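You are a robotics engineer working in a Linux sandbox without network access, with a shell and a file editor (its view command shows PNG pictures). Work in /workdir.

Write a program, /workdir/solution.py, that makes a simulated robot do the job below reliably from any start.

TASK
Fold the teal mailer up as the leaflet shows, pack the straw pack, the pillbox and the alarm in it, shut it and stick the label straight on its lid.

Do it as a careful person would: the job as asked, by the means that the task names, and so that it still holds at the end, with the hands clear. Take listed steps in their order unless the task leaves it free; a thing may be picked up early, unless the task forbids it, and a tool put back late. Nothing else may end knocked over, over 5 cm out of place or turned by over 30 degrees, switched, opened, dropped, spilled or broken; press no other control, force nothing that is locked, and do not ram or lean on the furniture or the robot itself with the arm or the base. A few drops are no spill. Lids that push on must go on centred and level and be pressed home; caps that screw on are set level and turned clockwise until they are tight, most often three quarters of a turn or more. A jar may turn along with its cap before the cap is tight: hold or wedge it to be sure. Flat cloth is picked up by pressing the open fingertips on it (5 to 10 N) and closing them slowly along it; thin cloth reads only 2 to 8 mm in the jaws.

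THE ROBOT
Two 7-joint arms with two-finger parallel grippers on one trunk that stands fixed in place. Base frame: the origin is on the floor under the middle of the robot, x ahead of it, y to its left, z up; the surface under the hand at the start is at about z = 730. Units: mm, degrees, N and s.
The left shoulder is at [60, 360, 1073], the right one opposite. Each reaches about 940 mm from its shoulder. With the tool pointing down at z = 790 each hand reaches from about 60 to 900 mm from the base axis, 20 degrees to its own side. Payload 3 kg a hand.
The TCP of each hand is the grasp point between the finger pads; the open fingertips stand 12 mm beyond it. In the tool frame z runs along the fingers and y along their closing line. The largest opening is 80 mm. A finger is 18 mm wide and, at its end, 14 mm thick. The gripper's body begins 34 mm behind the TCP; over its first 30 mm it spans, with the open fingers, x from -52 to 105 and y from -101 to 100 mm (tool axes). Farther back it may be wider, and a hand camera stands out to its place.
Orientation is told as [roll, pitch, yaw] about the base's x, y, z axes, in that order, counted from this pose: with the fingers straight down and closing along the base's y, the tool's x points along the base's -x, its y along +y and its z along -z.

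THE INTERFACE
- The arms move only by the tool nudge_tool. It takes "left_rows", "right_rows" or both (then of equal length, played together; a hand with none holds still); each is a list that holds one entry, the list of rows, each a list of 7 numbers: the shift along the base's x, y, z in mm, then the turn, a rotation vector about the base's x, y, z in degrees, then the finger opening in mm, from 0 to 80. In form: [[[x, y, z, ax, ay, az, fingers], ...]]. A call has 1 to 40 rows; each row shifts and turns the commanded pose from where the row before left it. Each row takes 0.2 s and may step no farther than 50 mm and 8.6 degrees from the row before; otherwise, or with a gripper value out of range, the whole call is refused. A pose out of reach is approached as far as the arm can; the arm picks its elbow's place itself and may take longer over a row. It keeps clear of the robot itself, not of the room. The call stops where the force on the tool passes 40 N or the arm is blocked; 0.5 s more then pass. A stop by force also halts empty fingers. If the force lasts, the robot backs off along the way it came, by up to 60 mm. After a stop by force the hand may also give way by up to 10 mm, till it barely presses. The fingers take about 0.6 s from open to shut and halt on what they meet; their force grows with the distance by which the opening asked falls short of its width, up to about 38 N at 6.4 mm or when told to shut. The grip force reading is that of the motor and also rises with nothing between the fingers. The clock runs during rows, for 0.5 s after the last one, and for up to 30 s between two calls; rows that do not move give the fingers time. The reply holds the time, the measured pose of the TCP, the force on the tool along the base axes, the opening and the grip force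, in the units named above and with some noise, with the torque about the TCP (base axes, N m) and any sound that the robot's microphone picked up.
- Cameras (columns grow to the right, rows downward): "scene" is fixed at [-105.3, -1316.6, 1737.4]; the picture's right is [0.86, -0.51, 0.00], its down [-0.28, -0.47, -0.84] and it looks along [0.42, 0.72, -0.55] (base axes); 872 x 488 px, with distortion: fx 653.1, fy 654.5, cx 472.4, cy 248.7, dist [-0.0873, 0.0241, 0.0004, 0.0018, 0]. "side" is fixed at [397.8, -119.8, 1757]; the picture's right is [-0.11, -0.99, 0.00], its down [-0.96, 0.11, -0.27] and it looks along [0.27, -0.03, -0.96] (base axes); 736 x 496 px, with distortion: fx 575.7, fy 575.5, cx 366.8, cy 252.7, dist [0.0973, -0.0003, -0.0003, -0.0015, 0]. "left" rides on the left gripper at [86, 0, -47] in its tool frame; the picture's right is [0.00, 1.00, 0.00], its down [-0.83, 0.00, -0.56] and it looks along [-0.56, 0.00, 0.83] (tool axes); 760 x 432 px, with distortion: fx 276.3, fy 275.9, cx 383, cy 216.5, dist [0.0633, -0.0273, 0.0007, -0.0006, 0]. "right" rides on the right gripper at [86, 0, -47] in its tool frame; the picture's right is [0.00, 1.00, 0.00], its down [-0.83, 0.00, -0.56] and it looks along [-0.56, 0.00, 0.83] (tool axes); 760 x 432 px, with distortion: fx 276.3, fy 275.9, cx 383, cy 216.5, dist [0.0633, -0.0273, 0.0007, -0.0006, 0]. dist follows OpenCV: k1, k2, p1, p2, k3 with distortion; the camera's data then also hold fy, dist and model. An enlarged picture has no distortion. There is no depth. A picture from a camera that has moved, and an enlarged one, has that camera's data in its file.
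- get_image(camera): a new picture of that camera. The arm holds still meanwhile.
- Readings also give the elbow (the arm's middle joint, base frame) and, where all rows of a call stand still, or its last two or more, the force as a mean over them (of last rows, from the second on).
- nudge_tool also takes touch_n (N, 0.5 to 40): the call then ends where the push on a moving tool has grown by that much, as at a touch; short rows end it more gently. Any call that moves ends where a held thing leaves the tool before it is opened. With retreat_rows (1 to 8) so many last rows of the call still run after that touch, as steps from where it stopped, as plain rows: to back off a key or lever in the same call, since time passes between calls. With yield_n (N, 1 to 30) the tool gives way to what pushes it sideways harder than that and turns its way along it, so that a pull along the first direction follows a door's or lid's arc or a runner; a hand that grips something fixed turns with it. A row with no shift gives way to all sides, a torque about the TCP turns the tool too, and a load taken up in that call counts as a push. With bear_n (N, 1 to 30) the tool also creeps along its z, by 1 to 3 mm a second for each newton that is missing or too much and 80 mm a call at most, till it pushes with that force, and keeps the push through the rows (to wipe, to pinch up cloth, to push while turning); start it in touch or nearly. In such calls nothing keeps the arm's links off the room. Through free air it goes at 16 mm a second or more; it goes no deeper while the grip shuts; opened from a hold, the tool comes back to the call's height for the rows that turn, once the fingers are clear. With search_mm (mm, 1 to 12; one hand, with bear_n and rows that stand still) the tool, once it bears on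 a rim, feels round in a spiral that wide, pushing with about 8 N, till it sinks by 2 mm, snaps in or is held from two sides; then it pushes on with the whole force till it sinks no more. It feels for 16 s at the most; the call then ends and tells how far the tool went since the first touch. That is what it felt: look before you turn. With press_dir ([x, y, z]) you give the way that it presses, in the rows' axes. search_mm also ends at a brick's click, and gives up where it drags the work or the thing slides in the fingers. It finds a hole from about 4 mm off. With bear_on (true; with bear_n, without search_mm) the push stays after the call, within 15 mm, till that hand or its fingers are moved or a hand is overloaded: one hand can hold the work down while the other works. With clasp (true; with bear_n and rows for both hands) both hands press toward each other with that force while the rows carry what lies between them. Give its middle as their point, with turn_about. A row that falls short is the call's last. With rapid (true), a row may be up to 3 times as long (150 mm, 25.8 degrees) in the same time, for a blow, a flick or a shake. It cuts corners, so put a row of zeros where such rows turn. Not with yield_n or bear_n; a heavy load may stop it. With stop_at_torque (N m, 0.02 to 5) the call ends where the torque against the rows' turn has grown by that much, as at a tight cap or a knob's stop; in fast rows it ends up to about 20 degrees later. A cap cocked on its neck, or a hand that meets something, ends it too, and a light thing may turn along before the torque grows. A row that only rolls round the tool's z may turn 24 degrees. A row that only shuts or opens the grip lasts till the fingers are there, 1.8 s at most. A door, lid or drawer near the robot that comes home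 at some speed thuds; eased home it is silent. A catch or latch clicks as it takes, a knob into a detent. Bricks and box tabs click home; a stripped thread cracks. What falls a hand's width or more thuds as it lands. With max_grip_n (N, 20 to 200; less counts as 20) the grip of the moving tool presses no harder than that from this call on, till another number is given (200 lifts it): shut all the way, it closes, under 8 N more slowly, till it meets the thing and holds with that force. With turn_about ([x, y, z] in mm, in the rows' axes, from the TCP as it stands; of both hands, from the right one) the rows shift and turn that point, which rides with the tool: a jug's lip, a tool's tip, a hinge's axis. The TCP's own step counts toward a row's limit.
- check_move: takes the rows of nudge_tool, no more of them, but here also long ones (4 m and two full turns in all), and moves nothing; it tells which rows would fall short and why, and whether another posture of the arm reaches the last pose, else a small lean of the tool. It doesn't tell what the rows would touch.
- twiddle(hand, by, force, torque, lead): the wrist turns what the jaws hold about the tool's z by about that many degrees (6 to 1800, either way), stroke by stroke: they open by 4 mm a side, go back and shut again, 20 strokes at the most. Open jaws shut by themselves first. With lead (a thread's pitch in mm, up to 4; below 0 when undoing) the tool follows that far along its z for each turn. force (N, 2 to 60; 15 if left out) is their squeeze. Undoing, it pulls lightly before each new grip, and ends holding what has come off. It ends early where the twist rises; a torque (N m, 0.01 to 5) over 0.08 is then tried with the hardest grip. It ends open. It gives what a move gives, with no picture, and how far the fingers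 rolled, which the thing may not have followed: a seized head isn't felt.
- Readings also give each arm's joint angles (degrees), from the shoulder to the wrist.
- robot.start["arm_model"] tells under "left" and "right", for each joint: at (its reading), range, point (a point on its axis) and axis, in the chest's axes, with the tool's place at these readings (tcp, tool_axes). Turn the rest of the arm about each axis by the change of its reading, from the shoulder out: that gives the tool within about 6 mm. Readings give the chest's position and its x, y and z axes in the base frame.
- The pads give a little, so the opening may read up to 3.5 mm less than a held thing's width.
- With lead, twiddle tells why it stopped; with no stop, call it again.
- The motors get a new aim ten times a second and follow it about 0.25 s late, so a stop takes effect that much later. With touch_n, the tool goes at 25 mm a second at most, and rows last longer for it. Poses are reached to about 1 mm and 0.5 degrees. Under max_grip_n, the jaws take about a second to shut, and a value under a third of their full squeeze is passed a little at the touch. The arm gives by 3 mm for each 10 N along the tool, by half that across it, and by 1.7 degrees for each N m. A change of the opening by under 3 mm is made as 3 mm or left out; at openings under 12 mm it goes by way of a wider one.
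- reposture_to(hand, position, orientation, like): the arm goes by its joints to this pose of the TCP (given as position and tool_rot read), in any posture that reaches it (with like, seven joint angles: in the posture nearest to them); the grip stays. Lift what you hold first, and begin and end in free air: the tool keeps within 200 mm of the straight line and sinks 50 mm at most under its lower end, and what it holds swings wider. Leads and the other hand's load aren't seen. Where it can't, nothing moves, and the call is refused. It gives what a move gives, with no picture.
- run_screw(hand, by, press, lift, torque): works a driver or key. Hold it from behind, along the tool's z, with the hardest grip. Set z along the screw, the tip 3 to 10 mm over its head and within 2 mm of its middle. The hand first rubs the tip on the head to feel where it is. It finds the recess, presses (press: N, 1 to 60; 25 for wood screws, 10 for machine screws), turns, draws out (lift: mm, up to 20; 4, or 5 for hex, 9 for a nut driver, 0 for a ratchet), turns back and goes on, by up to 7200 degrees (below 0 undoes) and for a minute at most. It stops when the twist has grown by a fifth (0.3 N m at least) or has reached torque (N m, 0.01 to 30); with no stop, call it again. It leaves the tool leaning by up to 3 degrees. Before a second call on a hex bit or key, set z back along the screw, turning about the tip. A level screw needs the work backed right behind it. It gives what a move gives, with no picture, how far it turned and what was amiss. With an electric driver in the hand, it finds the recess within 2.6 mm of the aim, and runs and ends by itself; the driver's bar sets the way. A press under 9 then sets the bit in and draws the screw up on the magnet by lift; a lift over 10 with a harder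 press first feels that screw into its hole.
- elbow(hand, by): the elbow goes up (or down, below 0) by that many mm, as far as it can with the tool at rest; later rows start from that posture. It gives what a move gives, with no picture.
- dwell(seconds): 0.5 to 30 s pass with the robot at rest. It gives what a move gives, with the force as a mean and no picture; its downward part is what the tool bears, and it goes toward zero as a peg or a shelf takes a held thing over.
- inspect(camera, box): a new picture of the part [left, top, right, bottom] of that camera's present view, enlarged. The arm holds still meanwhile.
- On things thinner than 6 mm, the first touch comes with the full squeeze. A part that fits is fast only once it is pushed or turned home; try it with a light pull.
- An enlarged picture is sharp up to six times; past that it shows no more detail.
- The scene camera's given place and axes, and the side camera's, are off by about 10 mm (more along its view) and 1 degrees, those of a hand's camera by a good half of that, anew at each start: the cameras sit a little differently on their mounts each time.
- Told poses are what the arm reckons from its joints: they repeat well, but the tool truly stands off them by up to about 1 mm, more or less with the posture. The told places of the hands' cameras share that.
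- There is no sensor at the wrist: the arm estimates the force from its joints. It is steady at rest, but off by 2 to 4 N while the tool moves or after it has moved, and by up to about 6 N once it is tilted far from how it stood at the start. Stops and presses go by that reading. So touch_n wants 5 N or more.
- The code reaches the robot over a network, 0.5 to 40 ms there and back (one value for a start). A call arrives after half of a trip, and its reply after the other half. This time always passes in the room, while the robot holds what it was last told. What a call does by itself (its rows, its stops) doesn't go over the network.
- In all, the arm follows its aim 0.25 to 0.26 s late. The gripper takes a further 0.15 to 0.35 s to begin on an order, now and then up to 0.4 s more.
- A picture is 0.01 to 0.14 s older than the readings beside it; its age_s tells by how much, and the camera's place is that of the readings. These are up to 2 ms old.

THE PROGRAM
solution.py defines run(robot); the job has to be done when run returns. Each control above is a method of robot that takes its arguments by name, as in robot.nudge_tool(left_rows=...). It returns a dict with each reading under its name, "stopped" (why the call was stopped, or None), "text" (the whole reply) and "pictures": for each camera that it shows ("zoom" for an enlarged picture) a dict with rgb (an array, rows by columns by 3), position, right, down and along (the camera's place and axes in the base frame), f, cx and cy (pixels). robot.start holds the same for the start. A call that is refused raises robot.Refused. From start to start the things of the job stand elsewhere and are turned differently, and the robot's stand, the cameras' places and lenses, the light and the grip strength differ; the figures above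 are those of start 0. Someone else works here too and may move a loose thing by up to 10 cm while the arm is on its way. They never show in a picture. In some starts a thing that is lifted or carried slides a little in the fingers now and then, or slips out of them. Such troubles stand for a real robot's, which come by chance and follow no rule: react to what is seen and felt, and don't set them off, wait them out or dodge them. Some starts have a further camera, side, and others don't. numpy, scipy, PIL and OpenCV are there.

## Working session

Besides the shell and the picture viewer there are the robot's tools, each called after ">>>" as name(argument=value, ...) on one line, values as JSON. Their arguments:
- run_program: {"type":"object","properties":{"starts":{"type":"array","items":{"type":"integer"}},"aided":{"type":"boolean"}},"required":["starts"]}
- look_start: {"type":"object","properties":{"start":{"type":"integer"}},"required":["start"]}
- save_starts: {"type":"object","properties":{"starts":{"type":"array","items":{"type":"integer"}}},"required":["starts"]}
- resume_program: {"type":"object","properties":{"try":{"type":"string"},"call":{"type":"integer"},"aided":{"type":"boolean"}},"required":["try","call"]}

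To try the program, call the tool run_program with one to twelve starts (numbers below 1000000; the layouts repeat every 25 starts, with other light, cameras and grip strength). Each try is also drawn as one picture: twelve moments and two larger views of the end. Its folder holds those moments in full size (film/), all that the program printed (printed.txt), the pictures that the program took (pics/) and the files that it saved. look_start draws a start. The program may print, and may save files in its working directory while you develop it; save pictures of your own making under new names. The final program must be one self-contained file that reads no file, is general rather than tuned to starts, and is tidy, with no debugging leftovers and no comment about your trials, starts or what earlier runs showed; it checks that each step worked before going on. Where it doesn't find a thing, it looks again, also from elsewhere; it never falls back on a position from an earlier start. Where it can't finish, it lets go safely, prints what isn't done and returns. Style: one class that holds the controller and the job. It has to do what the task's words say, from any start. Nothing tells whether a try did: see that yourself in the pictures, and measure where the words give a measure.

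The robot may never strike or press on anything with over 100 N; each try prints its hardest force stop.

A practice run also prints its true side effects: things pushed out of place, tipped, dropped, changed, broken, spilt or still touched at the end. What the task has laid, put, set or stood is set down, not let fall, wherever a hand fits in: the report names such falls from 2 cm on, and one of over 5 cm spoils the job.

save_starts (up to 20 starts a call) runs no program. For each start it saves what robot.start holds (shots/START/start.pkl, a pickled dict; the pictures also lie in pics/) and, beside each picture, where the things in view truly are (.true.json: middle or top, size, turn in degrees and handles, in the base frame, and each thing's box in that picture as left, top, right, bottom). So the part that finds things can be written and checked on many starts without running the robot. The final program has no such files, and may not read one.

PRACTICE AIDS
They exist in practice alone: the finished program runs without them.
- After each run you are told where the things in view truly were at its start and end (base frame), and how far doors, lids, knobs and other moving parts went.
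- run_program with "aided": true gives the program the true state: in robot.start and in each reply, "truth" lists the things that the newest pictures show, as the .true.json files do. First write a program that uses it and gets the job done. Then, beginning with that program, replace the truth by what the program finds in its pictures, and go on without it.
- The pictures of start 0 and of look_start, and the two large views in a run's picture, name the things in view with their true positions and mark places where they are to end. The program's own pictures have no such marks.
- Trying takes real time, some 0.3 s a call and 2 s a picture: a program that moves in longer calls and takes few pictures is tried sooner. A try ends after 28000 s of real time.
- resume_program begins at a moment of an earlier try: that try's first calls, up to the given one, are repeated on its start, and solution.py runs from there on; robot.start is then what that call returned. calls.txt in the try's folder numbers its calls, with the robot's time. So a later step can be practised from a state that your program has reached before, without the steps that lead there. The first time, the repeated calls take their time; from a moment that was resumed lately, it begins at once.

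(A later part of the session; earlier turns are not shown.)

```bash
cd /workdir; cat src/e_move.py src/g_plan.py
```

```text
class MailerJob:
    """The controller of both arms, and the job that it does."""

    def __init__(self, robot):
        self.robot = robot
        self.reading = robot.start
        self.arms = {hand: arm_model(robot.start, hand) for hand in HANDS}
        self.aim = {hand: self.measured(hand) for hand in HANDS}
        self.holder = None              # the hand that holds the mailer in place
        self.carrier = None             # the hand that carries an item or the label
        self.clicked = self.interrupted = False
        self.mounts = {hand: np.zeros(6) for hand in HANDS}
        self.gains = {}
        self.views = []                 # the newest views of the mailer
        self.place = None               # the mailer's x, y and yaw
        self.fold = {name: 0.0 for name in PANELS if name != 'floor'}
        self.bent = set()               # the creases that are no longer known to be flat
        self.edge = self.left_edge = self.leaflet = None
        self.things = {}                # the places of the label and of the items still to be packed
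        self.fixtures = None            # points on the leaflet and the feeder
        self.wall_place = self.box_place = None
        self.stack = CARD               # the height of what is packed

    # ------------------------------------------------------------------------ moving

    def measured(self, hand):
        axes = Rotation.from_euler('xyz', self.reading[f'{hand}_tool_rot'], degrees=True).as_matrix()
        jaws = float(np.clip(self.reading[f'{hand}_gripper_width'], 0, 80))
        return np.array(self.reading[f'{hand}_position'], float), axes @ TOOL_DOWN, jaws

    def joints(self, hand):
        return np.array(self.reading[f'{hand}_joint angles'], float)

    def settle(self, *hands):
        """Counts the next moves from where the hands are measured to be."""
        for hand in hands:
            self.aim[hand] = gripping(self.measured(hand), self.aim[hand][2])

    def play(self, steps, **options):
        """Sends one call; gives the reason if it was stopped or fell short."""
        rows = {hand: [] for hand in steps[0]}
        for step in steps:
            for hand, (tcp, axes, jaws) in step.items():
                start, start_axes, _ = self.aim[hand]
                rows[hand].append([float(value) for value in (*tcp - start, *turn_between(start_axes, axes), jaws)])
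            self.aim.update(step)
        self.reading = self.robot.nudge_tool(**{f'{hand}_rows': [rows[hand]] for hand in rows}, **options)
        self.clicked |= 'click' in self.reading['text']
        reason = self.reading['stopped'] or next((key for key in self.reading if 'out of reach' in key), None)
        if reason:
            self.settle(*rows)
        return reason

    def move(self, paths, speed=40, spin=8, **options):
        """Takes one or both hands along their paths; raises if something is in the way."""
        steps, resumed = divided(self.aim, paths, speed, spin), 0
        while steps:
            sent, steps = steps[:40], steps[40:]
            reason = self.play(sent, **options)
            if not reason:
                continue
            offsets = [max(np.linalg.norm(tcp - self.aim[hand][0])
                           + 2 * np.linalg.norm(turn_between(axes, self.aim[hand][1]))
                           for hand, (tcp, axes, _) in step.items()) for step in sent]
            reached = int(np.argmin(offsets))
            if 'out of reach' in reason and offsets[-1] < 12:
                continue
            if resumed == 3 or not any(words in reason for words in ('near the other arm', 'left the tool')):
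                raise RuntimeError(reason)
            resumed += 1
            steps = sent[min(reached + 1, len(sent) - 1):] + steps
            steps = divided(self.aim, {hand: [step[hand] for step in steps] for hand in paths}, speed + 1, 8.5)

    def feel(self, hand, poses, speed=4, spin=8, **options):
        """A short move that may well end early, at a touch; tells whether it did."""
        return bool(self.play(divided(self.aim, {hand: poses}, speed, spin), **options))

    def work(self, side, poses, speed=30, spin=8, **options):
        """Takes the hand of one side through poses in the mailer's frame."""
        self.move({SIDES[side]: posed(self.place, poses, side)}, speed, spin, **options)

    def strokes(self, side, path, *names):
        for name in names:
            self.work(side, *path[name])

    def shift(self, hand, height, speed=25):
        self.move({hand: [lifted(self.aim[hand], height)]}, speed)

    def set_jaws(self, hand, jaws):
        self.move({hand: [gripping(self.aim[hand], jaws)] * 4})

    def wait(self, seconds):
        self.reading = self.robot.dwell(seconds=seconds)

    def bear(self, hand, force, rows=6, keep=False):
        """Presses straight down with a force, and keeps that up afterward if asked to."""
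        self.play([{hand: self.aim[hand]}] * rows, bear_n=force, bear_on=keep, press_dir=[0.0, 0.0, -1.0])
        self.settle(hand)

    def press(self, side, touch, force, keep=False):
        """Comes down to the pose in which the hand touches something, and presses on that."""
        self.work(side, [lifted(touch, 14)], 25)
        self.settle(SIDES[side])
        self.work(side, [lifted(touch, 4)], 4)
        self.work(side, [lifted(touch, -2.2)], 1.3)
        self.bear(SIDES[side], force, keep=keep)

    def skim_table(self, hand):
        """From 4 mm over the table: feels for it, and ends with the fingertips just clear of it."""
        self.settle(hand)
        clear = lifted(self.aim[hand], TABLE + TIP + 0.8 - self.aim[hand][0][2])
        self.move({hand: [lifted(clear, -0.5)]}, 1)
        self.bear(hand, 7, 4)
        goal = self.aim[hand][0][2] + 0.8
        for _ in range(6):
            short = goal - self.aim[hand][0][2]
            if abs(short) < 0.3:
                break
            self.shift(hand, short, 1)
            self.settle(hand)
        self.aim[hand] = (np.r_[self.aim[hand][0][:2], clear[0][2]], *self.aim[hand][1:])

    def rate_postures(self, hand, postures, path):
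        """Follows a path from each of some postures: their merits, and the arm's balls on the way."""
        arm = self.arms[hand]
        passed = follow(arm, postures, path)
        balls = arm_balls(arm, passed)
        points = np.vstack([self.fixtures[::3], mailer_points(self.place, self.fold, ('lid', 'tuck flap'))])
        apart = cdist(balls[:, :, :8].reshape(-1, 3), points).min(1).reshape(*passed.shape[:2], 8)
        clear = (np.minimum(apart, balls[:, :, :8, 2] - TABLE) - BALL_RADII[:8]).min((0, 2))
        swing = np.abs(passed[..., 2] - 10).max(0)
        merit = (3 * np.minimum(joint_room(arm, passed).min(0), 20) + 2 * np.minimum(clear, 40)
                 - 0.15 * swing - np.maximum(swing - 55, 0) - 0.1 * np.abs(passed[..., 4]).max(0))
        return merit, balls

    def reposture(self, hand, goal, posture):
        turned = Rotation.from_matrix(goal[1] @ TOOL_DOWN).as_euler('xyz', degrees=True)
        self.reading = self.robot.reposture_to(hand=hand, position=goal[0].tolist(),
                                               orientation=turned.tolist(), like=posture.tolist())
        self.settle(hand)

    def arrange(self, paths):
        """Swings the elbows to where both arms can follow their paths, clear of each other."""
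        steps = divided(self.aim, paths, 60, 20)
        swings = {hand: elbow_swings(self.arms[hand], self.joints(hand)) for hand in HANDS}
        (left, left_balls), (right, right_balls) = (
            self.rate_postures(hand, swings[hand], [step[hand] for step in steps]) for hand in HANDS)
        gaps = np.min([arm_gap(first[:, None], second) for first, second in zip(left_balls, right_balls)], 0)
        left[0] += 4
        right[0] += 4
        merit = 2 * np.minimum(gaps, 60) + left[:, None] + right
        for hand, best in zip(HANDS, np.unravel_index(merit.argmax(), merit.shape)):
            if best:
                self.reposture(hand, self.aim[hand], swings[hand][best])

    def arrange_one(self, hand, path):
        self.arrange({other: path if other == hand else [self.aim[other]] * len(path) for other in HANDS})

    def jump(self, hand, path):
        """Goes by the joints to a path's first pose, in the posture that suits the path best."""
        arm, other = self.arms[hand], HANDS[hand == 'left']
        postures = postures_for(arm, *path[0][:2], self.joints(hand), 200)
        if not len(postures):
            raise RuntimeError(f'the {hand} arm has no posture for that')
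        merit, balls = self.rate_postures(hand, postures, path)
        merit += 2 * np.minimum(arm_gap(balls, arm_balls(self.arms[other], self.joints(other))).min(0), 60)
        merit -= 0.1 * np.abs(postures - self.joints(hand))[:, :5].sum(1)
        self.reposture(hand, path[0], postures[merit.argmax()])

    def begin(self, side, path, grasp):
        """From rest: brings the other hand over its grasp on the mailer, both arms well arranged."""
        worker, self.holder = SIDES[side], SIDES[-side]
        poses = poses_of(path)
        poses = posed(self.place, [overhead(poses[0]), *poses, overhead(poses[-1]), REST], side)
        way = posed(self.place, [overhead(grasp), grasp], -side)
        self.arrange({worker: [self.aim[worker]] * 2 + poses, self.holder: way + way[-1:] * len(poses)})
        self.work(-side, [overhead(grasp), lifted(grasp, 90)], 35)

    def begin_holding(self, side, path, hold):
        """Holds the mailer down with the other hand, and brings this one to the start of its path."""
        touch, force = HOLDS[hold]
        self.begin(side, path, touch)
        self.press(-side, touch, force, keep=True)
        self.approach(side, path)

    def approach(self, side, path):
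        poses, speed, spin = path['approach']
        self.work(side, [overhead(poses[0])], 35)
        self.work(side, poses, speed, spin)

    def travel(self, hand, goal, speed=30):
        """Goes to a pose, no higher over the table than the mailer and the fixtures require."""
        around = np.vstack([self.fixtures, mailer_points(self.place, self.fold)])
        for height in (45, 90, 135, 190, TRAVEL + 20):
            path = [overhead(self.aim[hand], height), overhead(goal, height)]
            passed = [step[hand] for step in divided({hand: path[0]}, {hand: path}, 20, 8)]
            ends = box_gap(LOADED_BOXES, [self.aim[hand], goal], around)
            if box_gap(LOADED_BOXES, passed, around) > min(18, ends - 2):
                break
        self.move({hand: path + [goal]}, speed)

    def rests(self, aside=0):
        """Where the hands wait and look from: either side of the mailer, or moved aside from there."""
        x, y, yaw = self.place
        station = (min(x, 650) - aside, y, np.clip(wrap(yaw + 90), -25, 25) - 90)
        return {hand: posed(station, [lifted(REST, abs(aside))], side) for side, hand in SIDES.items()}

    def rise(self):
        """Takes both hands straight up, the one that holds the mailer last, and lets go of that."""
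        for hand in sorted(HANDS, key=lambda hand: hand == self.holder):
            if hand != self.carrier and self.aim[hand][2] < 9 and self.reading[f'{hand}_grasp_force'] > 8:
                self.set_jaws(hand, min(80, self.measured(hand)[2] + 25))
            if self.aim[hand][0][2] < TABLE + TRAVEL - 20:
                self.move({hand: [overhead(self.aim[hand])]}, 30)
            if self.holder not in (None, hand):
                self.move({hand: self.rests()[hand]})
        self.holder = None

    def rest(self, aside=0):
        self.rise()
        self.move({hand: [gripping(rest, 0 if hand == self.carrier else 80)]
                   for hand, (rest,) in self.rests(aside).items()})
        self.settle(*HANDS)

    # ------------------------------------------------------------------------ planning

    def item_points(self, name):
        return block_points(self.things[name], THINGS[name][0])

    def in_way(self, sweep):
        return [name for name in self.loose_items() if sweep_gap(sweep, self.item_points(name)) < 12]

    def sweep_cost(self, sweep):
        """High for coming near the leaflet or the feeder; low for items, which can be moved."""
        return 3 * max(0, 40 - sweep_gap(sweep, self.fixtures)) + 6 * len(self.in_way(sweep))

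    def reach_cost(self, place, stage):
        return 3 * max(0, *(overreach(self.arms[hand], posed(place, stage[side], side)) + 10
                            for side, hand in SIDES.items()))

    def box_sweep(self, place):
        return working(place, BOX_STAGE) + sliding(TRAY_BOXES, place, place)

    def wall_sweep(self, place):
        return (working(place, WALL_STAGE) + sliding(BLANK_BOXES, place, place)
                + sliding(TRAY_BOXES, place, self.box_place))

    def overhang(self, place):
        """How far the front wall juts out over the table's edge where it is hooked."""
        return self.edge - placed(place, (-49, -111))[0]

    def choose_places(self):
        """Where to raise the front and back walls, at the table's edge, and where to do the rest."""
        def box_cost(place):
            return (self.reach_cost(place, BOX_STAGE) + self.sweep_cost(self.box_sweep(place))
                    + 0.08 * abs(place[0] - 530) + 0.04 * abs(place[1]))

        def wall_cost(place):
            return (self.reach_cost(place, WALL_STAGE) + self.sweep_cost(self.wall_sweep(place))
                    + 0.4 * (place[2] + 90) + 0.3 * abs(self.overhang(place) - 40)
                    + 0.03 * abs(place[1] - self.place[1]) + 0.03 * abs(place[1]))

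        self.box_place = min((np.array([max(480, self.edge + 75) + x, y, -90])
                              for x in range(0, 81, 20) for y in range(-140, 161, 20)), key=box_cost)
        places = [np.array([self.edge + x, y, yaw]) for x in range(40, 111, 10)
                  for y in range(-180, 161, 20) for yaw in range(-90, -49, 10)]
        self.wall_place = min((place for place in places if 30 <= self.overhang(place) <= 75
                               and blank_supported(place, self.edge)), key=wall_cost)

    def blank_route(self):
        """The places by which the blank gets to the table's edge: straight, or turning on the way."""
        def cost(route):
            legs = [offset_to(*leg) for leg in zip(route, route[1:])]
            passed = [place for leg in zip(route, route[1:]) for place in between(*leg)][3:]
            return (self.sweep_cost(sliding(BLANK_BOXES, *route)) + 8 * len(legs)
                    + sum(0.03 * np.hypot(x, y) for x, y, _ in legs)
                    + 20 * sum(not blank_supported(place, self.edge) for place in passed))

        start, goal = self.place, self.wall_place
        swing = offset_to(start, goal)[2]
        return min([[start, goal]] + [[start, np.array([self.edge + x, y, start[2] + part * swing]), goal]
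                                      for x in range(70, 231, 40) for y in range(-160, 161, 40)
                                      for part in (0, 0.5, 1)], key=cost)

    def cage_plan(self, way):
        """How many places of a way the hands can take the blank through; their corners and cameras."""
        def reach(hand, corner, camera):
            poses = [posed(place, [caging(corner, camera)])[0] for place in way]
            turns = [abs(heading(hand, axes)) for _, axes, _ in poses]
            usable = [turned < 110 and overreach(self.arms[hand], [step]) < 5
                      and box_gap(HAND_BOXES, [step], self.fixtures) > 12
                      and (step[0][1] - place[1]) * self.arms[hand]['sign'] < -42
                      for step, place, turned in zip(poses, way, turns)]
            count = (usable + [False]).index(False)
            return count, -max(turns[:max(count, 1)]), camera

        plans = []
        for corner in np.array([(1, 1), (1, -1), (-1, 1), (-1, -1)]):
            corners = dict(zip(HANDS, (corner, -corner)))
            best = {hand: max(reach(hand, corners[hand], camera) for camera in (0, 90, 180, 270)) for hand in HANDS}
            long_lever = corner.prod() * (way[-1][2] - way[0][2]) < 0
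            plans.append((min(best[hand][0] for hand in HANDS), long_lever,
                          {hand: (corners[hand], best[hand][2]) for hand in HANDS}))
        count, _, cage = max(plans, key=lambda plan: plan[:2])
        return count, cage

    def grip_cost(self, name, place, grip, around):
        """How badly the left hand gets at an item that lies at a place."""
        goal = posed(place, [grip])[0]
        poses = [goal, lifted(goal, 40), lifted(goal, 120)]
        turned = abs(heading('left', goal[1]))
        return (4 * max(0, overreach(self.arms['left'], poses) + 2) + 0.05 * turned + 5 * max(0, turned - 125)
                + 4 * max(0, 6 - box_gap(HAND_BOXES, poses, around)))

    def surroundings(self, name):
        return np.vstack([self.fixtures, mailer_points(self.place, self.fold)]
                         + [self.item_points(other) for other in self.loose_items() if other != name])

    def best_grip(self, name):
        around, place = self.surroundings(name), self.things[name]

        def cost(way):
            swing = turn_between(self.aim['left'][1], posed(place, [way[0]])[0][1])
            return way[2] + self.grip_cost(name, place, way[0], around) + 0.03 * np.linalg.norm(swing)

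        return min(grips_for(name), key=cost)

    def parking_place(self, name, grip, sweep):
        """A place for an item that is out of the way, and where it can be gripped for packing."""
        size, around = THINGS[name][0], self.surroundings(name)

        def cost(place):
            points = block_points(place, size)
            crowd = box_gap(np.array([block_corners(size)[[0, 6]]]), [(*frame(place), 0)], around)
            return (3 * max(0, 35 - sweep_gap(sweep, points)) + 2 * max(0, 45 - crowd)
                    + 3 * max(0, self.edge + 30 - points[:, 0].min(), points[:, 1].max() + 30 - self.left_edge)
                    + self.grip_cost(name, place, grip, around) + 0.2 * max(0, place[0] - 700)
                    + 0.02 * np.hypot(*offset_to(self.things[name], place)[:2]))

        places = [np.array([x, y, yaw]) for x in np.arange(self.edge + 50, 800, 30)
                  for y in np.arange(self.left_edge - 50, 100, -25) for yaw in (0, 90, 180, 270)]
        return min((place for place in places if abs(heading('left', frame(place)[1] @ grip[1])) < 100), key=cost)
```

```bash
cd /workdir; cat src/f_see.py
```

```text
    # ------------------------------------------------------------------------ seeing

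    def picture(self, hand):
        """A new view from a hand's camera, its colours balanced on the table's."""
        shot = self.robot.get_image(camera=hand)['pictures'][hand]
        rgb = shot['rgb'].astype(np.float32)
        if hand not in self.gains:
            card = (rgb[..., 1] - rgb[..., 0] > 0.2 * (rgb[..., 1] + rgb[..., 0] + 10)).astype(np.uint8)
            card = cv2.morphologyEx(card, cv2.MORPH_OPEN, np.ones((21, 21)))
            around = cv2.dilate(card, np.ones((35, 35))) > cv2.dilate(card, np.ones((13, 13)))
            if around.sum() > 2000:
                colour = np.median(rgb[around], 0)
                self.gains[hand] = (COLOURS['table'] / colour).astype(np.float32)
        rgb *= self.gains.get(hand, 1)
        green = rgb[..., 1] - rgb[..., 0]
        teal = cv2.GaussianBlur(green - 0.14 * (rgb[..., 1] + rgb[..., 0]), (0, 0), 0.8) > 1.5
        view = {'hand': hand, 'rgb': rgb, 'green': green, 'teal': teal.astype(np.uint8),
                'colours': name_colours(rgb), 'free': np.ones(teal.shape, np.uint8),
                'told eye': np.array(shot['position']),
                'told axes': np.array([shot['right'], shot['down'], shot['along']]),
                'focal': np.array([shot['f'], shot.get('fy', shot['f'])]),
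                'centre': np.array([shot['cx'], shot['cy']]), 'dist': shot.get('dist', np.zeros(5))}
        view = aim_view(view, self.mounts[hand])
        hide(view, self.robot_solids(hand) + ([] if self.leaflet is None else [placed(self.leaflet, LEAFLET)]))
        return view

    def robot_solids(self, viewer):
        """The parts of the robot that may show in the picture from a hand."""
        solids = []
        for hand in HANDS:
            tcp, axes, jaws = self.measured(hand)
            parts = [finger_corners(jaws, 1), finger_corners(jaws, -1)]
            if hand != viewer:
                parts += [np.where(CUBE > 0, high, low) for low, high in HAND_BOXES[1:]]
                corners = np.vstack([np.eye(3), -np.eye(3), 0.58 * CUBE])
                balls = arm_balls(self.arms[hand], self.joints(hand))
                solids += [ball + 1.2 * radius * corners for ball, radius in zip(balls, BALL_RADII)]
            solids += [tcp + part @ axes.T for part in parts]
        return solids

    def search_mailer(self, views, places, hinges):
        """Roughly fits the place, from several guesses, and some hinges to the teal in the views."""
        votes = [cv2.resize((2.0 * view['teal'] - 1).astype(np.float32) * view['free'], None,
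                            fx=0.5, fy=0.5, interpolation=cv2.INTER_AREA) for view in views]
        expected = np.array([self.fold[name] for name in hinges])

        def score(values):
            frames = panel_frames(values[:3], {**self.fold, **dict(zip(hinges, values[3:]))})
            teal = sum(overlap(vote, [project(view, face) for face in mailer_faces(view, frames)], 0.5)
                       for view, vote in zip(views, votes))
            return teal - 0.5 * np.abs(values[3:] - expected).sum()

        found = [climb(lambda place: score(np.r_[place, expected]), place, (16, 16, 8), 1)
                 for place in places]
        values = np.r_[max(found, key=lambda pair: pair[1])[0], expected]
        for _ in range(2):
            for move in np.eye(len(values))[3:]:
                values = max((values + move * (angle - values @ move)
                              for angle in (values @ move, *range(-100, 171, 15))), key=score)
            values, _ = climb(score, values, [4, 4, 2] + [8] * len(hinges), 1)
        self.place = values[:3]
        self.fold.update(zip(hinges, values[3:]))

    def fit_mailer(self, views, calibrate=False):
        """Fits the model's outline to the views; gives the share of it that they bear out."""
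        hinges = sorted(self.bent)
        prior = np.r_[self.place, [self.fold[name] for name in hinges]]
        spread = np.r_[20, 20, 10, np.full(len(hinges), 4.0)]
        values = prior.copy()
        if calibrate:
            values = np.r_[values, self.mounts['left'], self.mounts['right']]
            prior, spread = np.r_[prior, np.zeros(12)], np.r_[spread, np.tile([0.7, 0.7, 0.7, 5, 5, 11], 2)]

        def state(values):
            mounts = dict(zip(HANDS, values[-12:].reshape(2, 6))) if calibrate else self.mounts
            frames = panel_frames(values[:3], {**self.fold, **dict(zip(hinges, values[3:]))})
            return mounts, frames, [aim_view(view, mounts[view['hand']]) for view in views]

        def misses(values):
            _, frames, aimed = state(values)
            return np.concatenate([np.zeros(0)] + [
                np.sum((project(view, points @ frames[name][1].T + frames[name][0]) - seen) * normals, 1)
                for view, (found, _) in zip(aimed, edges) for name, points, normals, seen in found])

        for reach in (16, 12, 8, 8, 5, 3, 3, 3) if calibrate else (8, 5, 3, 3, 3):
            _, frames, aimed = state(values)
            edges = [mailer_edges(view, frames, reach) for view in aimed]
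            values, miss, doubt = refine(misses, values, prior, spread, reach * 0.6)
        self.mounts = state(values)[0]
        self.place = np.r_[values[:2], wrap(values[2])]
        self.fold.update(zip(hinges, values[3:]))
        self.doubt = doubt[:3]
        self.rms = np.median(np.abs(miss))
        return (np.abs(miss) < 1.5).sum() / max(80, sum(expected for _, expected in edges))

    def plan_view(self, views, z, maps):
        """The maps of the views, laid on a level plane over PLAN and averaged; NaN where unseen."""
        total, weight = 0, 0
        for view, image in zip(views, maps):
            pixels = project(view, np.dstack([PLAN, np.full(PLAN.shape[:2], z)]))
            free = sample(view['free'].astype(np.float32), pixels) > 0.99
            total, weight = total + sample(image.astype(np.float32), pixels) * free, weight + free
        return np.where(weight > 0, total / np.maximum(weight, 1), np.nan)

    def find_blank(self, views):
        """Finds the flat blank anywhere on the table."""
        teal = (self.plan_view(views, TABLE, [view['teal'] for view in views]) > 0.5).astype(np.uint8)
        depth = cv2.distanceTransform(cv2.morphologyEx(teal, cv2.MORPH_CLOSE, np.ones((3, 3))), cv2.DIST_L2, 5)
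        middle = PLAN[np.unravel_index(depth.argmax(), depth.shape)]
        self.search_mailer(views, [(*placed((*middle, yaw), (0, -20)), yaw) for yaw in range(0, 360, 30)], [])

    def find_edges(self, views):
        """The x of the table's near edge and the y of its left one, or None: the floor is greyer."""
        def first_rise(strip):
            rises = np.nan_to_num(strip[4:] - strip[:-4]).clip(-0.15, 0.15).mean(1)
            rises = np.convolve(rises, [0.3, 0.4, 0.3], 'same')
            return (rises.argmax() + 2) * PLAN_STEP if rises.max() > 0.033 else None

        warmth = self.plan_view(views, TABLE, [np.log((view['rgb'][..., 0] + 5) / (view['rgb'][..., 2] + 5))
                                               for view in views])
        xs, ys = PLAN[:, 0, 0], PLAN[0, :, 1]
        front = first_rise(warmth[xs < 560][:, np.abs(ys) < 400])
        if front is None:
            return None, None
        left = first_rise(warmth[np.abs(xs - xs[0] - front - 190) < 170][:, ys > 300].T[::-1])
        return xs[0] + front, left and ys[-1] - left

    def find_leaflet(self, views):
        """The leaflet stands at the back: white and teal, with bare table before it and beside it."""
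        votes = [colour_votes(view, 'white teal green', 'grey black') for view in views]
        bare = [colour_votes(view, 'table', 'teal') for view in views]
        before = at_height(rectangle(440, 24) - (0, 14), 0)

        def score(place):
            if not 400 < place[0] - self.edge < 580:
                return -np.inf
            return (covered(views, votes, placed(place, LEAFLET * [1, 0.3, 0.3]))
                    + covered(views, bare, placed(place, before)))

        return max((climb(score, (self.edge + 490, y, -90), (32, 32, 8), 3) for y in (-200, 0, 200)),
                   key=lambda found: found[1])[0]

    def find_thing(self, name, views):
        """The place of an item or of the label, or None if the views don't show it."""
        size, colours, marks, surround = THINGS[name]
        own, marked, around, table = (
            np.nan_to_num(self.plan_view(views, TABLE + size[3], [coloured(view, names) for view in views]))
            for names in (colours, marks, surround, 'table teal'))
        on_table = (cv2.blur(table, (75, 75)) > 0.15) & (PLAN[..., 0] > self.edge)
        best, place = 0.25, None
        for yaw in range(0, 180, 15):
            inner = plan_patch(*size[:2], yaw)
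            ring = plan_patch(size[0] + 44, size[1] + 44, yaw) - plan_patch(size[0] + 14, size[1] + 14, yaw)
            score = cv2.filter2D(own, -1, inner / inner.sum()) * cv2.filter2D(around, -1, ring / ring.sum())
            score *= on_table & (cv2.filter2D(marked, -1, inner / inner.sum()) > 0.06)
            if score.max() > best:
                best, place = score.max(), (*PLAN[np.unravel_index(score.argmax(), score.shape)], yaw)
        if place is None:
            return None
        place, _ = fit_solid(views, colours, lambda place: placed(place, block_corners(size)), place, (8, 8, 8))
        if name != 'label':
            return place
        dark, turned = max((filled(views, f'{surround} white', placed(feeder_of(place - [0, 0, turned]), block_corners(FEEDER))), turned)
                           for turned in (0, 180))
        return place - [0, 0, turned] if dark > 0.7 else None

    def find_held(self, name, views, hand, corners):
        """How far a thing in the jaws has slid along the tool's x and z and turned about its y."""
        tcp, axes, _ = self.measured(hand)

        def corners_at(slide):
            return tcp + (corners @ turn([0, slide[2], 0]).T + [slide[0], 0, slide[1]]) @ axes.T

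        slide, share = fit_solid(views, THINGS[name][1], corners_at, (0, 0, 0), (6, 3, 4))
        return slide if share > 0.5 else None

    def overview(self, x):
        """Four views from high over the table."""
        self.move({hand: [overhead(self.aim[hand], 400)] for hand in HANDS})
        views = []
        for lean in (22, -3):
            self.move({hand: [pose((x, -200 * side, TABLE + 400), tool(180, lean, 0), 0)]
                       for side, hand in SIDES.items()})
            views += [self.picture(hand) for hand in HANDS]
        return views

    def survey(self):
        """Finds the table's edges, the leaflet, the blank and the things; calibrates on the blank."""
        for x in (430, 500, 380):
            views = self.overview(x)
            self.edge, _ = self.find_edges(views)
            if self.edge is None:
                continue
            self.leaflet = self.find_leaflet(views)
            for view in views:
                hide(view, [placed(self.leaflet, LEAFLET)])
            self.find_blank(views)
            middle = placed(self.place, (0, 78))
            for over in (pose((130, 0, TRAVEL), tool(0), 0), pose((160, -30, TRAVEL), tool(45, 10, -135), 0)):
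                self.move({hand: posed((min(middle[0], 680), middle[1], -90), [over], side)
                           for side, hand in SIDES.items()})
                views += [self.picture(hand) for hand in HANDS]
            if self.fit_mailer(views, calibrate=True) < 0.5:
                self.mounts = {hand: np.zeros(6) for hand in HANDS}
                continue
            views = [aim_view(view, self.mounts[view['hand']]) for view in views]
            self.edge, self.left_edge = self.find_edges(views[:4])
            self.things = {name: self.find_thing(name, views) for name in THINGS}
            if self.edge is not None and all(place is not None for place in self.things.values()):
                self.left_edge = self.left_edge or max(self.item_points(name)[:, 1].max() for name in ITEMS) + 30
                self.leaflet = self.find_leaflet(views)
                self.fixtures = np.vstack([leaflet_points(self.leaflet),
                                           block_points(feeder_of(self.things['label']), FEEDER)])
                return
        raise RuntimeError('not everything was found')

    def locate(self, name):
        """Looks all over the table for a thing that is no longer where it was."""
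        self.rise()
        for x in (430, 520):
            place = self.find_thing(name, self.overview(x))
            if place is not None:
                self.things[name] = place
                self.rest()
                return
        raise RuntimeError(f'the {name} is not in sight')

    def look(self, expected=()):
        """From rest: finds the mailer, the angles of some creases whatever they are, and moved items."""
        self.fold.update(expected)
        self.bent.update(expected)
        place, fold = self.place, dict(self.fold)
        for aside in (0, 70, -50):
            self.rest(aside)
            views = [self.picture(hand) for hand in HANDS]
            guesses = [place] + [place + (*70 * np.array(cos_sin(way)), 0) for way in range(0, 360, 60) if aside]
            self.search_mailer(views, guesses, list(expected))
            if self.fit_mailer(views) > 0.45:
                break
            self.place, self.fold = place, dict(fold)
        else:
            raise RuntimeError('the mailer does not look as it should')
        for name in self.loose_items():
            seen = self.find_thing(name, views)
            if seen is not None and not near(self.things[name], seen, 30, 180) and self.off_mailer(seen):
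                self.things[name] = seen
        self.views = views

    def loose_items(self):
        return [name for name in ITEMS if name in self.things]

    def off_mailer(self, place):
        return distance_outside(placed(self.place, rectangle(190, 110)), [place[:2]])[0] > 0
```

```bash
cd /workdir; cat src/h_job.py
```

```text
    # ------------------------------------------------------------------------ the items

    def holds(self, width):
        return abs(self.reading['left_gripper_width'] + 1.5 - width) < 6

    def reach_for(self, name):
        """Brings the left hand close over an item, following it if it has been moved; gives the grip."""
        height = 120
        for _ in range(8):
            grip = self.best_grip(name)
            goal = posed(self.things[name], [grip[0]])[0]
            if height == 120:
                self.arrange_one('left', [overhead(goal), goal])
            self.travel('left', lifted(goal, height))
            seen = self.find_thing(name, [self.picture('left')])
            if seen is None:
                self.locate(name)
                height = 120
                continue
            steady = near(self.things[name], seen, 6, 5, 180)
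            self.things[name] = self.things[name] + offset_to(self.things[name], seen, 180)
            if steady and height == 40:
                return grip
            height = 40
        raise RuntimeError(f'the {name} could not be made out')

    def pick_up(self, name):
        for _ in range(4):
            grip, width, awkward = self.reach_for(name)
            goal = posed(self.things[name], [grip])[0]
            self.move({'left': [lifted(goal, 40), lifted(goal, 22)]}, 15)
            if not self.feel('left', [goal], touch_n=8):
                self.set_jaws('left', 0)
                self.feel('left', [lifted(self.aim['left'], 12)])
                if self.holds(width):
                    self.carrier = 'left'
                    return grip, width, awkward
                self.feel('left', [gripping(goal, 0)], touch_n=8)
                self.set_jaws('left', 80)
            self.shift('left', 60)
        raise RuntimeError(f'the {name} could not be gripped')

    def check_hold(self, width):
        if not self.holds(width):
            self.carrier = None
            raise RuntimeError('the item slipped out of the fingers')

    def release_at(self, goal, width):
        self.check_hold(width)
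        self.feel('left', [gripping(goal, 0)], touch_n=7)
        self.set_jaws('left', min(80, width + 8))
        self.carrier = None

    def set_down(self, name, place, grip, width):
        goal = posed(place, [grip])[0]
        self.travel('left', lifted(goal, 18, 0), 25)
        self.release_at(goal, width)
        self.things[name] = place
        self.shift('left', 60, 15)

    def park(self, name, sweep):
        grip, width, _ = self.pick_up(name)
        self.set_down(name, self.parking_place(name, grip, sweep), grip, width)

    def clear_way(self, sweep):
        """Moves the items that lie in a sweep out of it."""
        for name in sorted(self.in_way(sweep), key=lambda name: -self.things[name][1]):
            self.attempt(partial(self.park, name, sweep), {}, lambda: not self.interrupted)

    def pack(self, name):
        """Lays an item on what is in the mailer already."""
        grip, width, awkward = self.pick_up(name)
        if awkward > 10:
            self.set_down(name, self.parking_place(name, grip, self.box_sweep(self.place)), grip, width)
            grip, width, _ = self.pick_up(name)
        length, breadth, _, height = THINGS[name][0]
        corners = (block_corners((length, breadth, 0, height)) - grip[0]) @ grip[1]
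        shift = -corners[:, 0].mean()
        try:
            self.travel('left', posed(self.place, packing_path(shift, width, self.stack)['bring'][0], -1)[0], 25)
            self.check_hold(width)
            slide = self.find_held(name, [self.picture(hand) for hand in HANDS], 'left', corners)
            path = packing_path(shift - (0 if slide is None else slide[0]), width, self.stack)
            self.strokes(-1, path, 'approach')
        except RuntimeError:
            if self.carrier and self.holds(width):
                self.set_down(name, self.things[name], grip, width)
            self.carrier = None
            raise
        self.release_at(posed(self.place, path['lower'][0], -1)[0], width)
        self.strokes(-1, path, 'leave')

    def packed(self, name):
        """Whether an item shows on top of what was in the mailer; if so, it counts as packed."""
        (length, breadth, _, height), colours = THINGS[name][:2]
        corners = block_corners((min(length, 70), breadth - 8, self.stack + height))
        place, share = fit_solid(self.views, colours.replace(' teal', ''),
                                 lambda place: placed(place, corners), self.place, (6, 6, 4))
        if share < 0.5 or not near(self.place, place, 45, 30):
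            return False
        self.stack += height
        del self.things[name]
        return True

    # ------------------------------------------------------------------------ moving the mailer

    def push_blank(self, goal):
        """Moves the flat blank toward a place between shut fingertips in two opposite corners."""
        way = between(self.place, goal)
        count, cage = self.cage_plan(way)
        if count < 2:
            raise RuntimeError('the hands cannot get at the blank')

        def tips(places, z, out=0):
            return {hand: [posed(place, [caging(*cage[hand], z, out)])[0] for place in places] for hand in HANDS}

        way = way[:count]
        self.arrange(tips(way, 0.6))
        self.move(tips(way[:1], TRAVEL, 10))
        self.move(tips(way[:1], 14, 10), 30)
        self.settle(*HANDS)
        for z, out, speed in ((4, 10, 4), (0.6, 10, 1), (0.6, 0, 3)):
            self.move(tips(way[:1], z, out), speed)
        for first in range(1, count, 5):
            self.settle(*HANDS)
            self.move(tips(way[first:first + 5], 0.6), 6, 1.5)
            self.place = way[first:first + 5][-1]
        self.move(tips(way[-1:], 1.5, 5), 3)

    def bring_blank(self):
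        """Gets the flat blank to where its front wall overhangs the table."""
        for _ in range(8):
            route = self.blank_route()
            self.clear_way(sliding(BLANK_BOXES, *route) + self.wall_sweep(self.wall_place) + self.box_sweep(self.box_place))
            if near(self.place, self.wall_place, 12, 4) and self.overhang(self.place) > 22:
                return
            self.attempt(partial(self.push_blank, route[1]), {}, lambda: True)
        raise RuntimeError('the blank does not get to the edge of the table')

    def slide(self):
        """Takes the mailer by its front wall to the place where it is finished."""
        way = between(self.place, self.box_place)
        paths = {'right': [posed(place, [front_pinch(0)])[0] for place in way],
                 'left': [posed(place, [REST], -1)[0] for place in way]}
        self.arrange(paths)
        self.work(1, [front_pinch(30, TRAVEL), front_pinch(30, 90)])
        self.work(1, [front_pinch(30)], 15)
        self.set_jaws('right', 0)
        self.move(paths, 13, 3.1)
        self.place = way[-1]
        self.set_jaws('right', 30)
        self.work(1, [front_pinch(30, 90)], 15)

    def keep_in_place(self):
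        self.clear_way(sliding(TRAY_BOXES, self.place, self.box_place) + self.box_sweep(self.box_place))
        if not near(self.place, self.box_place, 22, 7):
            self.attempt(self.slide, {}, lambda: near(self.place, self.box_place, 15, 5))

    # ------------------------------------------------------------------------ folding

    def attempt(self, action, expected, done, tries=3):
        """Repeats an action till a look, in which some creases may have changed, shows it done."""
        for _ in range(tries):
            try:
                action()
                self.interrupted = False
            except RuntimeError as trouble:
                print(f'Interrupted: {trouble}')
                self.interrupted = True
            self.look(expected)
            if done():
                return
        raise RuntimeError(f'no success in {tries} tries')

    def box_attempt(self, action, expected, done):
        def in_place():
            self.keep_in_place()
            action()

        self.attempt(in_place, expected, done)

    def follow_path(self, side, path, hold_bend=SET_TIME):
        """The strokes of a path that come after its approach."""
        for name in list(path)[1:]:
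            self.strokes(side, path, name)
            if name == 'hover':
                self.skim_table(SIDES[side])
            if name == 'bend':
                self.wait(hold_bend)

    def crease(self, side, path, hold, hold_bend=SET_TIME):
        self.begin_holding(side, path, hold)
        self.follow_path(side, path, hold_bend)

    def edge_height(self, name):
        return mailer_points(self.place, self.fold, [name])[:, 2].max() - TABLE - HALF

    def make_room(self):
        self.choose_places()
        self.look()
        sweep = sliding(BLANK_BOXES, *self.blank_route()) + self.wall_sweep(self.wall_place) + self.box_sweep(self.box_place)
        self.clear_way(sweep)
        for name in ITEMS:
            if self.best_grip(name)[2] > 10:
                self.attempt(partial(self.park, name, sweep), {}, lambda: not self.interrupted)

    def raise_front_wall(self):
        def action():
            if self.fold['front wall'] < 10:
                self.bring_blank()
            self.crease(-1, front_wall_path(), 'beside the floor')

        self.attempt(action, {'front wall': 85}, lambda: self.fold['front wall'] > 72)

    def curl_back(self):
        self.attempt(partial(self.crease, -1, back_curl_path(), 'floor'),
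                     {'back wall': 18, 'lid': 10, 'tuck flap': 10}, lambda: self.edge_height('tuck flap') > 75)

    def raise_back_wall(self):
        self.attempt(partial(self.crease, -1, back_wall_path(), 'inner wall'),
                     {'back wall': 86, 'lid': 10}, lambda: self.fold['back wall'] > 72)

    def curl_side(self, side):
        name = SIDES[side]
        self.box_attempt(partial(self.crease, side, side_curl_path(), 'floor, clear of the lid'),
                         {f'{name} wall top': 4, f'{name} inner wall': 11},
                         lambda: self.edge_height(f'{name} inner wall') > 11)

    def fold_ear(self, side, end):
        ear = f'{SIDES[side]} {end} ear'
        self.box_attempt(partial(self.crease, side, back_ear_path() if end == 'back' else front_ear_path(), 'outer wall'),
                         {ear: 90}, lambda: self.fold[ear] > 55)

    def roll(self, side):
        """Rolls a side over the ears, and pushes it down till its tab clicks into the floor."""
        hand, path = SIDES[side], roll_path()
        self.begin_holding(side, path, 'top of the front wall')
        self.strokes(side, path, 'wedge', 'lift', 'over')
        self.work(-side, [lifted(HOLDS['top of the front wall'][0], 90), REST], 25)
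        self.holder, self.clicked = None, False
        self.strokes(side, path, 'down')
        for _ in range(4):
            self.feel(hand, posed(self.place, path['pinch'][0], side))
            self.bear(hand, 29, 14)
            self.set_jaws(hand, 20 if self.clicked else 22)
            self.bear(hand, 29, 8)
            if self.clicked:
                break
        self.set_jaws(hand, 36)
        self.strokes(side, path, 'leave')

    def roll_side(self, side):
        name = SIDES[side]
        rolled = {f'{name} {part}': 90.0 for part in ('outer wall', 'wall top', 'inner wall')}
        self.clicked = False
        self.box_attempt(partial(self.roll, side), rolled,
                         lambda: self.clicked and self.fold[f'{name} outer wall'] > 78)
        rolled.update({f'{name} front ear': 90.0, f'{name} back ear': 90.0})
        self.fold.update(rolled)
        self.bent -= set(rolled)

    def fold_flap(self):
        self.box_attempt(partial(self.crease, -1, flap_path(), 'top of the front wall'),
                         {'lid': -58, 'tuck flap': FLAP_REST},
                         lambda: self.fold['lid'] < -40 and self.fold['tuck flap'] > 50)

    def fold_wing(self, side):
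        def action():
            self.begin(side, path, front_clamp(30))
            self.work(-side, [front_clamp(30)], 15)
            self.set_jaws(self.holder, 0)
            self.approach(side, path)
            self.follow_path(side, path)

        path, wing = wing_path(), f'{SIDES[side]} lid wing'
        self.box_attempt(action, {wing: 92, 'lid': self.fold['lid']}, lambda: self.fold[wing] > 75)

    def pack_item(self, name):
        self.box_attempt(partial(self.pack, name), {}, partial(self.packed, name))

    def raise_lid(self):
        self.box_attempt(partial(self.crease, -1, lid_raising_path(), 'top of the side wall', 3),
                         {'lid': 0}, lambda: self.fold['lid'] > -25)

    def press_lid(self, x, y, force, seconds=0):
        """Presses on the shut lid with the left fingertips."""
        touch = pose((-x, y, LID_TOP), tool(0), 0)
        self.travel('left', posed(self.place, [lifted(touch, 25)], -1)[0])
        self.press(-1, touch, force)
        if seconds:
            self.wait(seconds)
        self.work(-1, [lifted(touch, 10)], 3)

    def shut(self):
        if self.fold['lid'] < 70:
            path = closing_path()
            self.begin_holding(-1, path, 'top of the side wall')
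            self.work(-1, *path['curl'], touch_n=15)
            self.feel('left', posed(self.place, path['home'][0], -1), 4, 4, touch_n=15)
            self.bear('left', 12, 10)
            self.wait(3)
            self.shift('left', 10, 3)
            self.rest()
        self.press_lid(-30, -40, 14, SET_TIME)

    def shut_lid(self):
        self.attempt(self.shut, {'lid': 90}, lambda: self.fold['lid'] > 86)

    # ------------------------------------------------------------------------ the label

    def peel_label(self):
        """Takes the label by its tab, and carries it over the lid; gives how it lies in the jaws."""
        path, laying = peeling_path(), posed(self.place, poses_of(laying_path()))
        for _ in range(4):
            self.travel('right', posed(self.things['label'], [pose((0, -40, 190), tool(0), 0)])[0])
            seen = self.find_thing('label', [self.picture('right')])
            if seen is None:
                self.locate('label')
                continue
            steady = near(self.things['label'], seen, 10, 6)
            self.things['label'] = seen
            if not steady:
                continue
            self.jump('right', posed(seen, poses_of(path)) + laying)
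            for poses, speed, spin in path.values():
                self.move({'right': posed(seen, poses)}, speed, spin)
            self.carrier = 'right'
            watch = posed(self.place, [LABEL_WATCH, LABEL_PIN])
            self.arrange({'right': laying, 'left': watch[:1] * 2 + watch[1:] * (len(laying) - 2)})
            self.move({'right': laying[:2], 'left': watch[:1] * 2}, 20)
            slide = self.find_held('label', [self.picture('left')], 'right', LABEL_HELD)
            if slide is not None:
                return slide
            self.carrier = None
            self.rest()
        raise RuntimeError('the label could not be peeled off')

    def lay_label(self):
        x, z, skew = self.peel_label()
        x, z, skew = (value if abs(value) > 4 else 0 for value in (x, z, skew))
        path = {name: ([(tcp - axes @ turn([0, -skew, 0]) @ [x, 0, z], axes @ turn([0, -skew, 0]), jaws)
                        for tcp, axes, jaws in poses], speed, spin)
                for name, (poses, speed, spin) in laying_path().items()}
        self.work(1, path['approach'][0][-1:], 10)
        self.strokes(1, path, 'lay')
        pin = posed(self.place, [LABEL_PIN])[0]
        behind = frame(self.place)[1][:, 1]
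        self.move({'left': [(pin[0] + 58 * behind + 80 * UP, *pin[1:]), lifted(pin, 14)]}, 25)
        self.move({'left': [lifted(pin, -1)]}, 2)
        self.bear('left', 10, keep=True)
        self.carrier = None
        self.strokes(1, path, 'release', 'leave', 'away')
        self.shift('left', 10, 3)
        self.move({'left': [(pin[0] + 58 * behind + 80 * UP, *pin[1:])]}, 25)

    def label_place(self):
        """The label's offset from where it belongs on the lid, or None if it does not show there."""
        goal = np.r_[placed(self.place, (LABEL_X, 0)), self.place[2]]
        corners = block_corners((*THINGS['label'][0][:2], LID_TOP + 1))
        place, share = fit_solid(self.views, 'white', lambda place: placed(place, corners), goal, (8, 8, 6))
        return offset_to(goal, place) if share > 0.5 else None

    def stick_label(self):
        self.attempt(self.lay_label, {'lid': 90}, lambda: self.label_place() is not None, 2)

    def smooth_label(self):
        def action():
            for y in (28, 8, -12, -30):
                self.press_lid(LABEL_X, y, 9)
            self.press_lid(-30, -40, 14, 3)

        self.attempt(action, {'lid': 90}, lambda: not self.interrupted and self.fold['lid'] > 86)
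        offset = self.label_place()
        if offset is None or not near((0, 0, 0), offset, 15, 6):
            raise RuntimeError('the label does not lie straight on the lid')

    # ------------------------------------------------------------------------ the job

    def steps(self):
        return [('find the things', self.survey),
                ('make room', self.make_room),
                ('raise the front wall', self.raise_front_wall),
                ('loosen the back', self.curl_back),
                ('raise the back wall', self.raise_back_wall),
                *[(f'loosen the {name} side', partial(self.curl_side, side)) for side, name in SIDES.items()],
                *[(f'fold in the {name} {end} ear', partial(self.fold_ear, side, end))
                  for side, name in SIDES.items() for end in ('back', 'front')],
                *[(f'roll the {name} side over', partial(self.roll_side, side)) for side, name in SIDES.items()],
                ('fold the tuck flap', self.fold_flap),
                *[(f'fold the {name} wing', partial(self.fold_wing, side)) for side, name in SIDES.items()],
                *[(f'pack the {name}', partial(self.pack_item, name)) for name in ITEMS],
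                ('raise the lid', self.raise_lid),
                ('shut the lid', self.shut_lid),
                ('stick the label on', self.stick_label),
                ('smooth the label down', self.smooth_label)]

    def run(self):
        steps = self.steps()
        for number, (_, step) in enumerate(steps):
            try:
                step()
            except (RuntimeError, self.robot.Refused) as trouble:
                print(f'Gave up ({trouble}). Not done: {"; ".join(what for what, _ in steps[number:])}.')
                self.let_go()
                return
        print('The mailer is folded, packed, shut and labelled.')

    def let_go(self):
        """Leaves the hands open, empty and clear of everything, as far as they can still move."""
        self.settle(*HANDS)
        self.carrier = self.holder = None
        try:
            self.rise()
        except (RuntimeError, self.robot.Refused) as trouble:
            print(f'The hands could not be taken clear: {trouble}')


def run(robot):
    MailerJob(robot).run()
```

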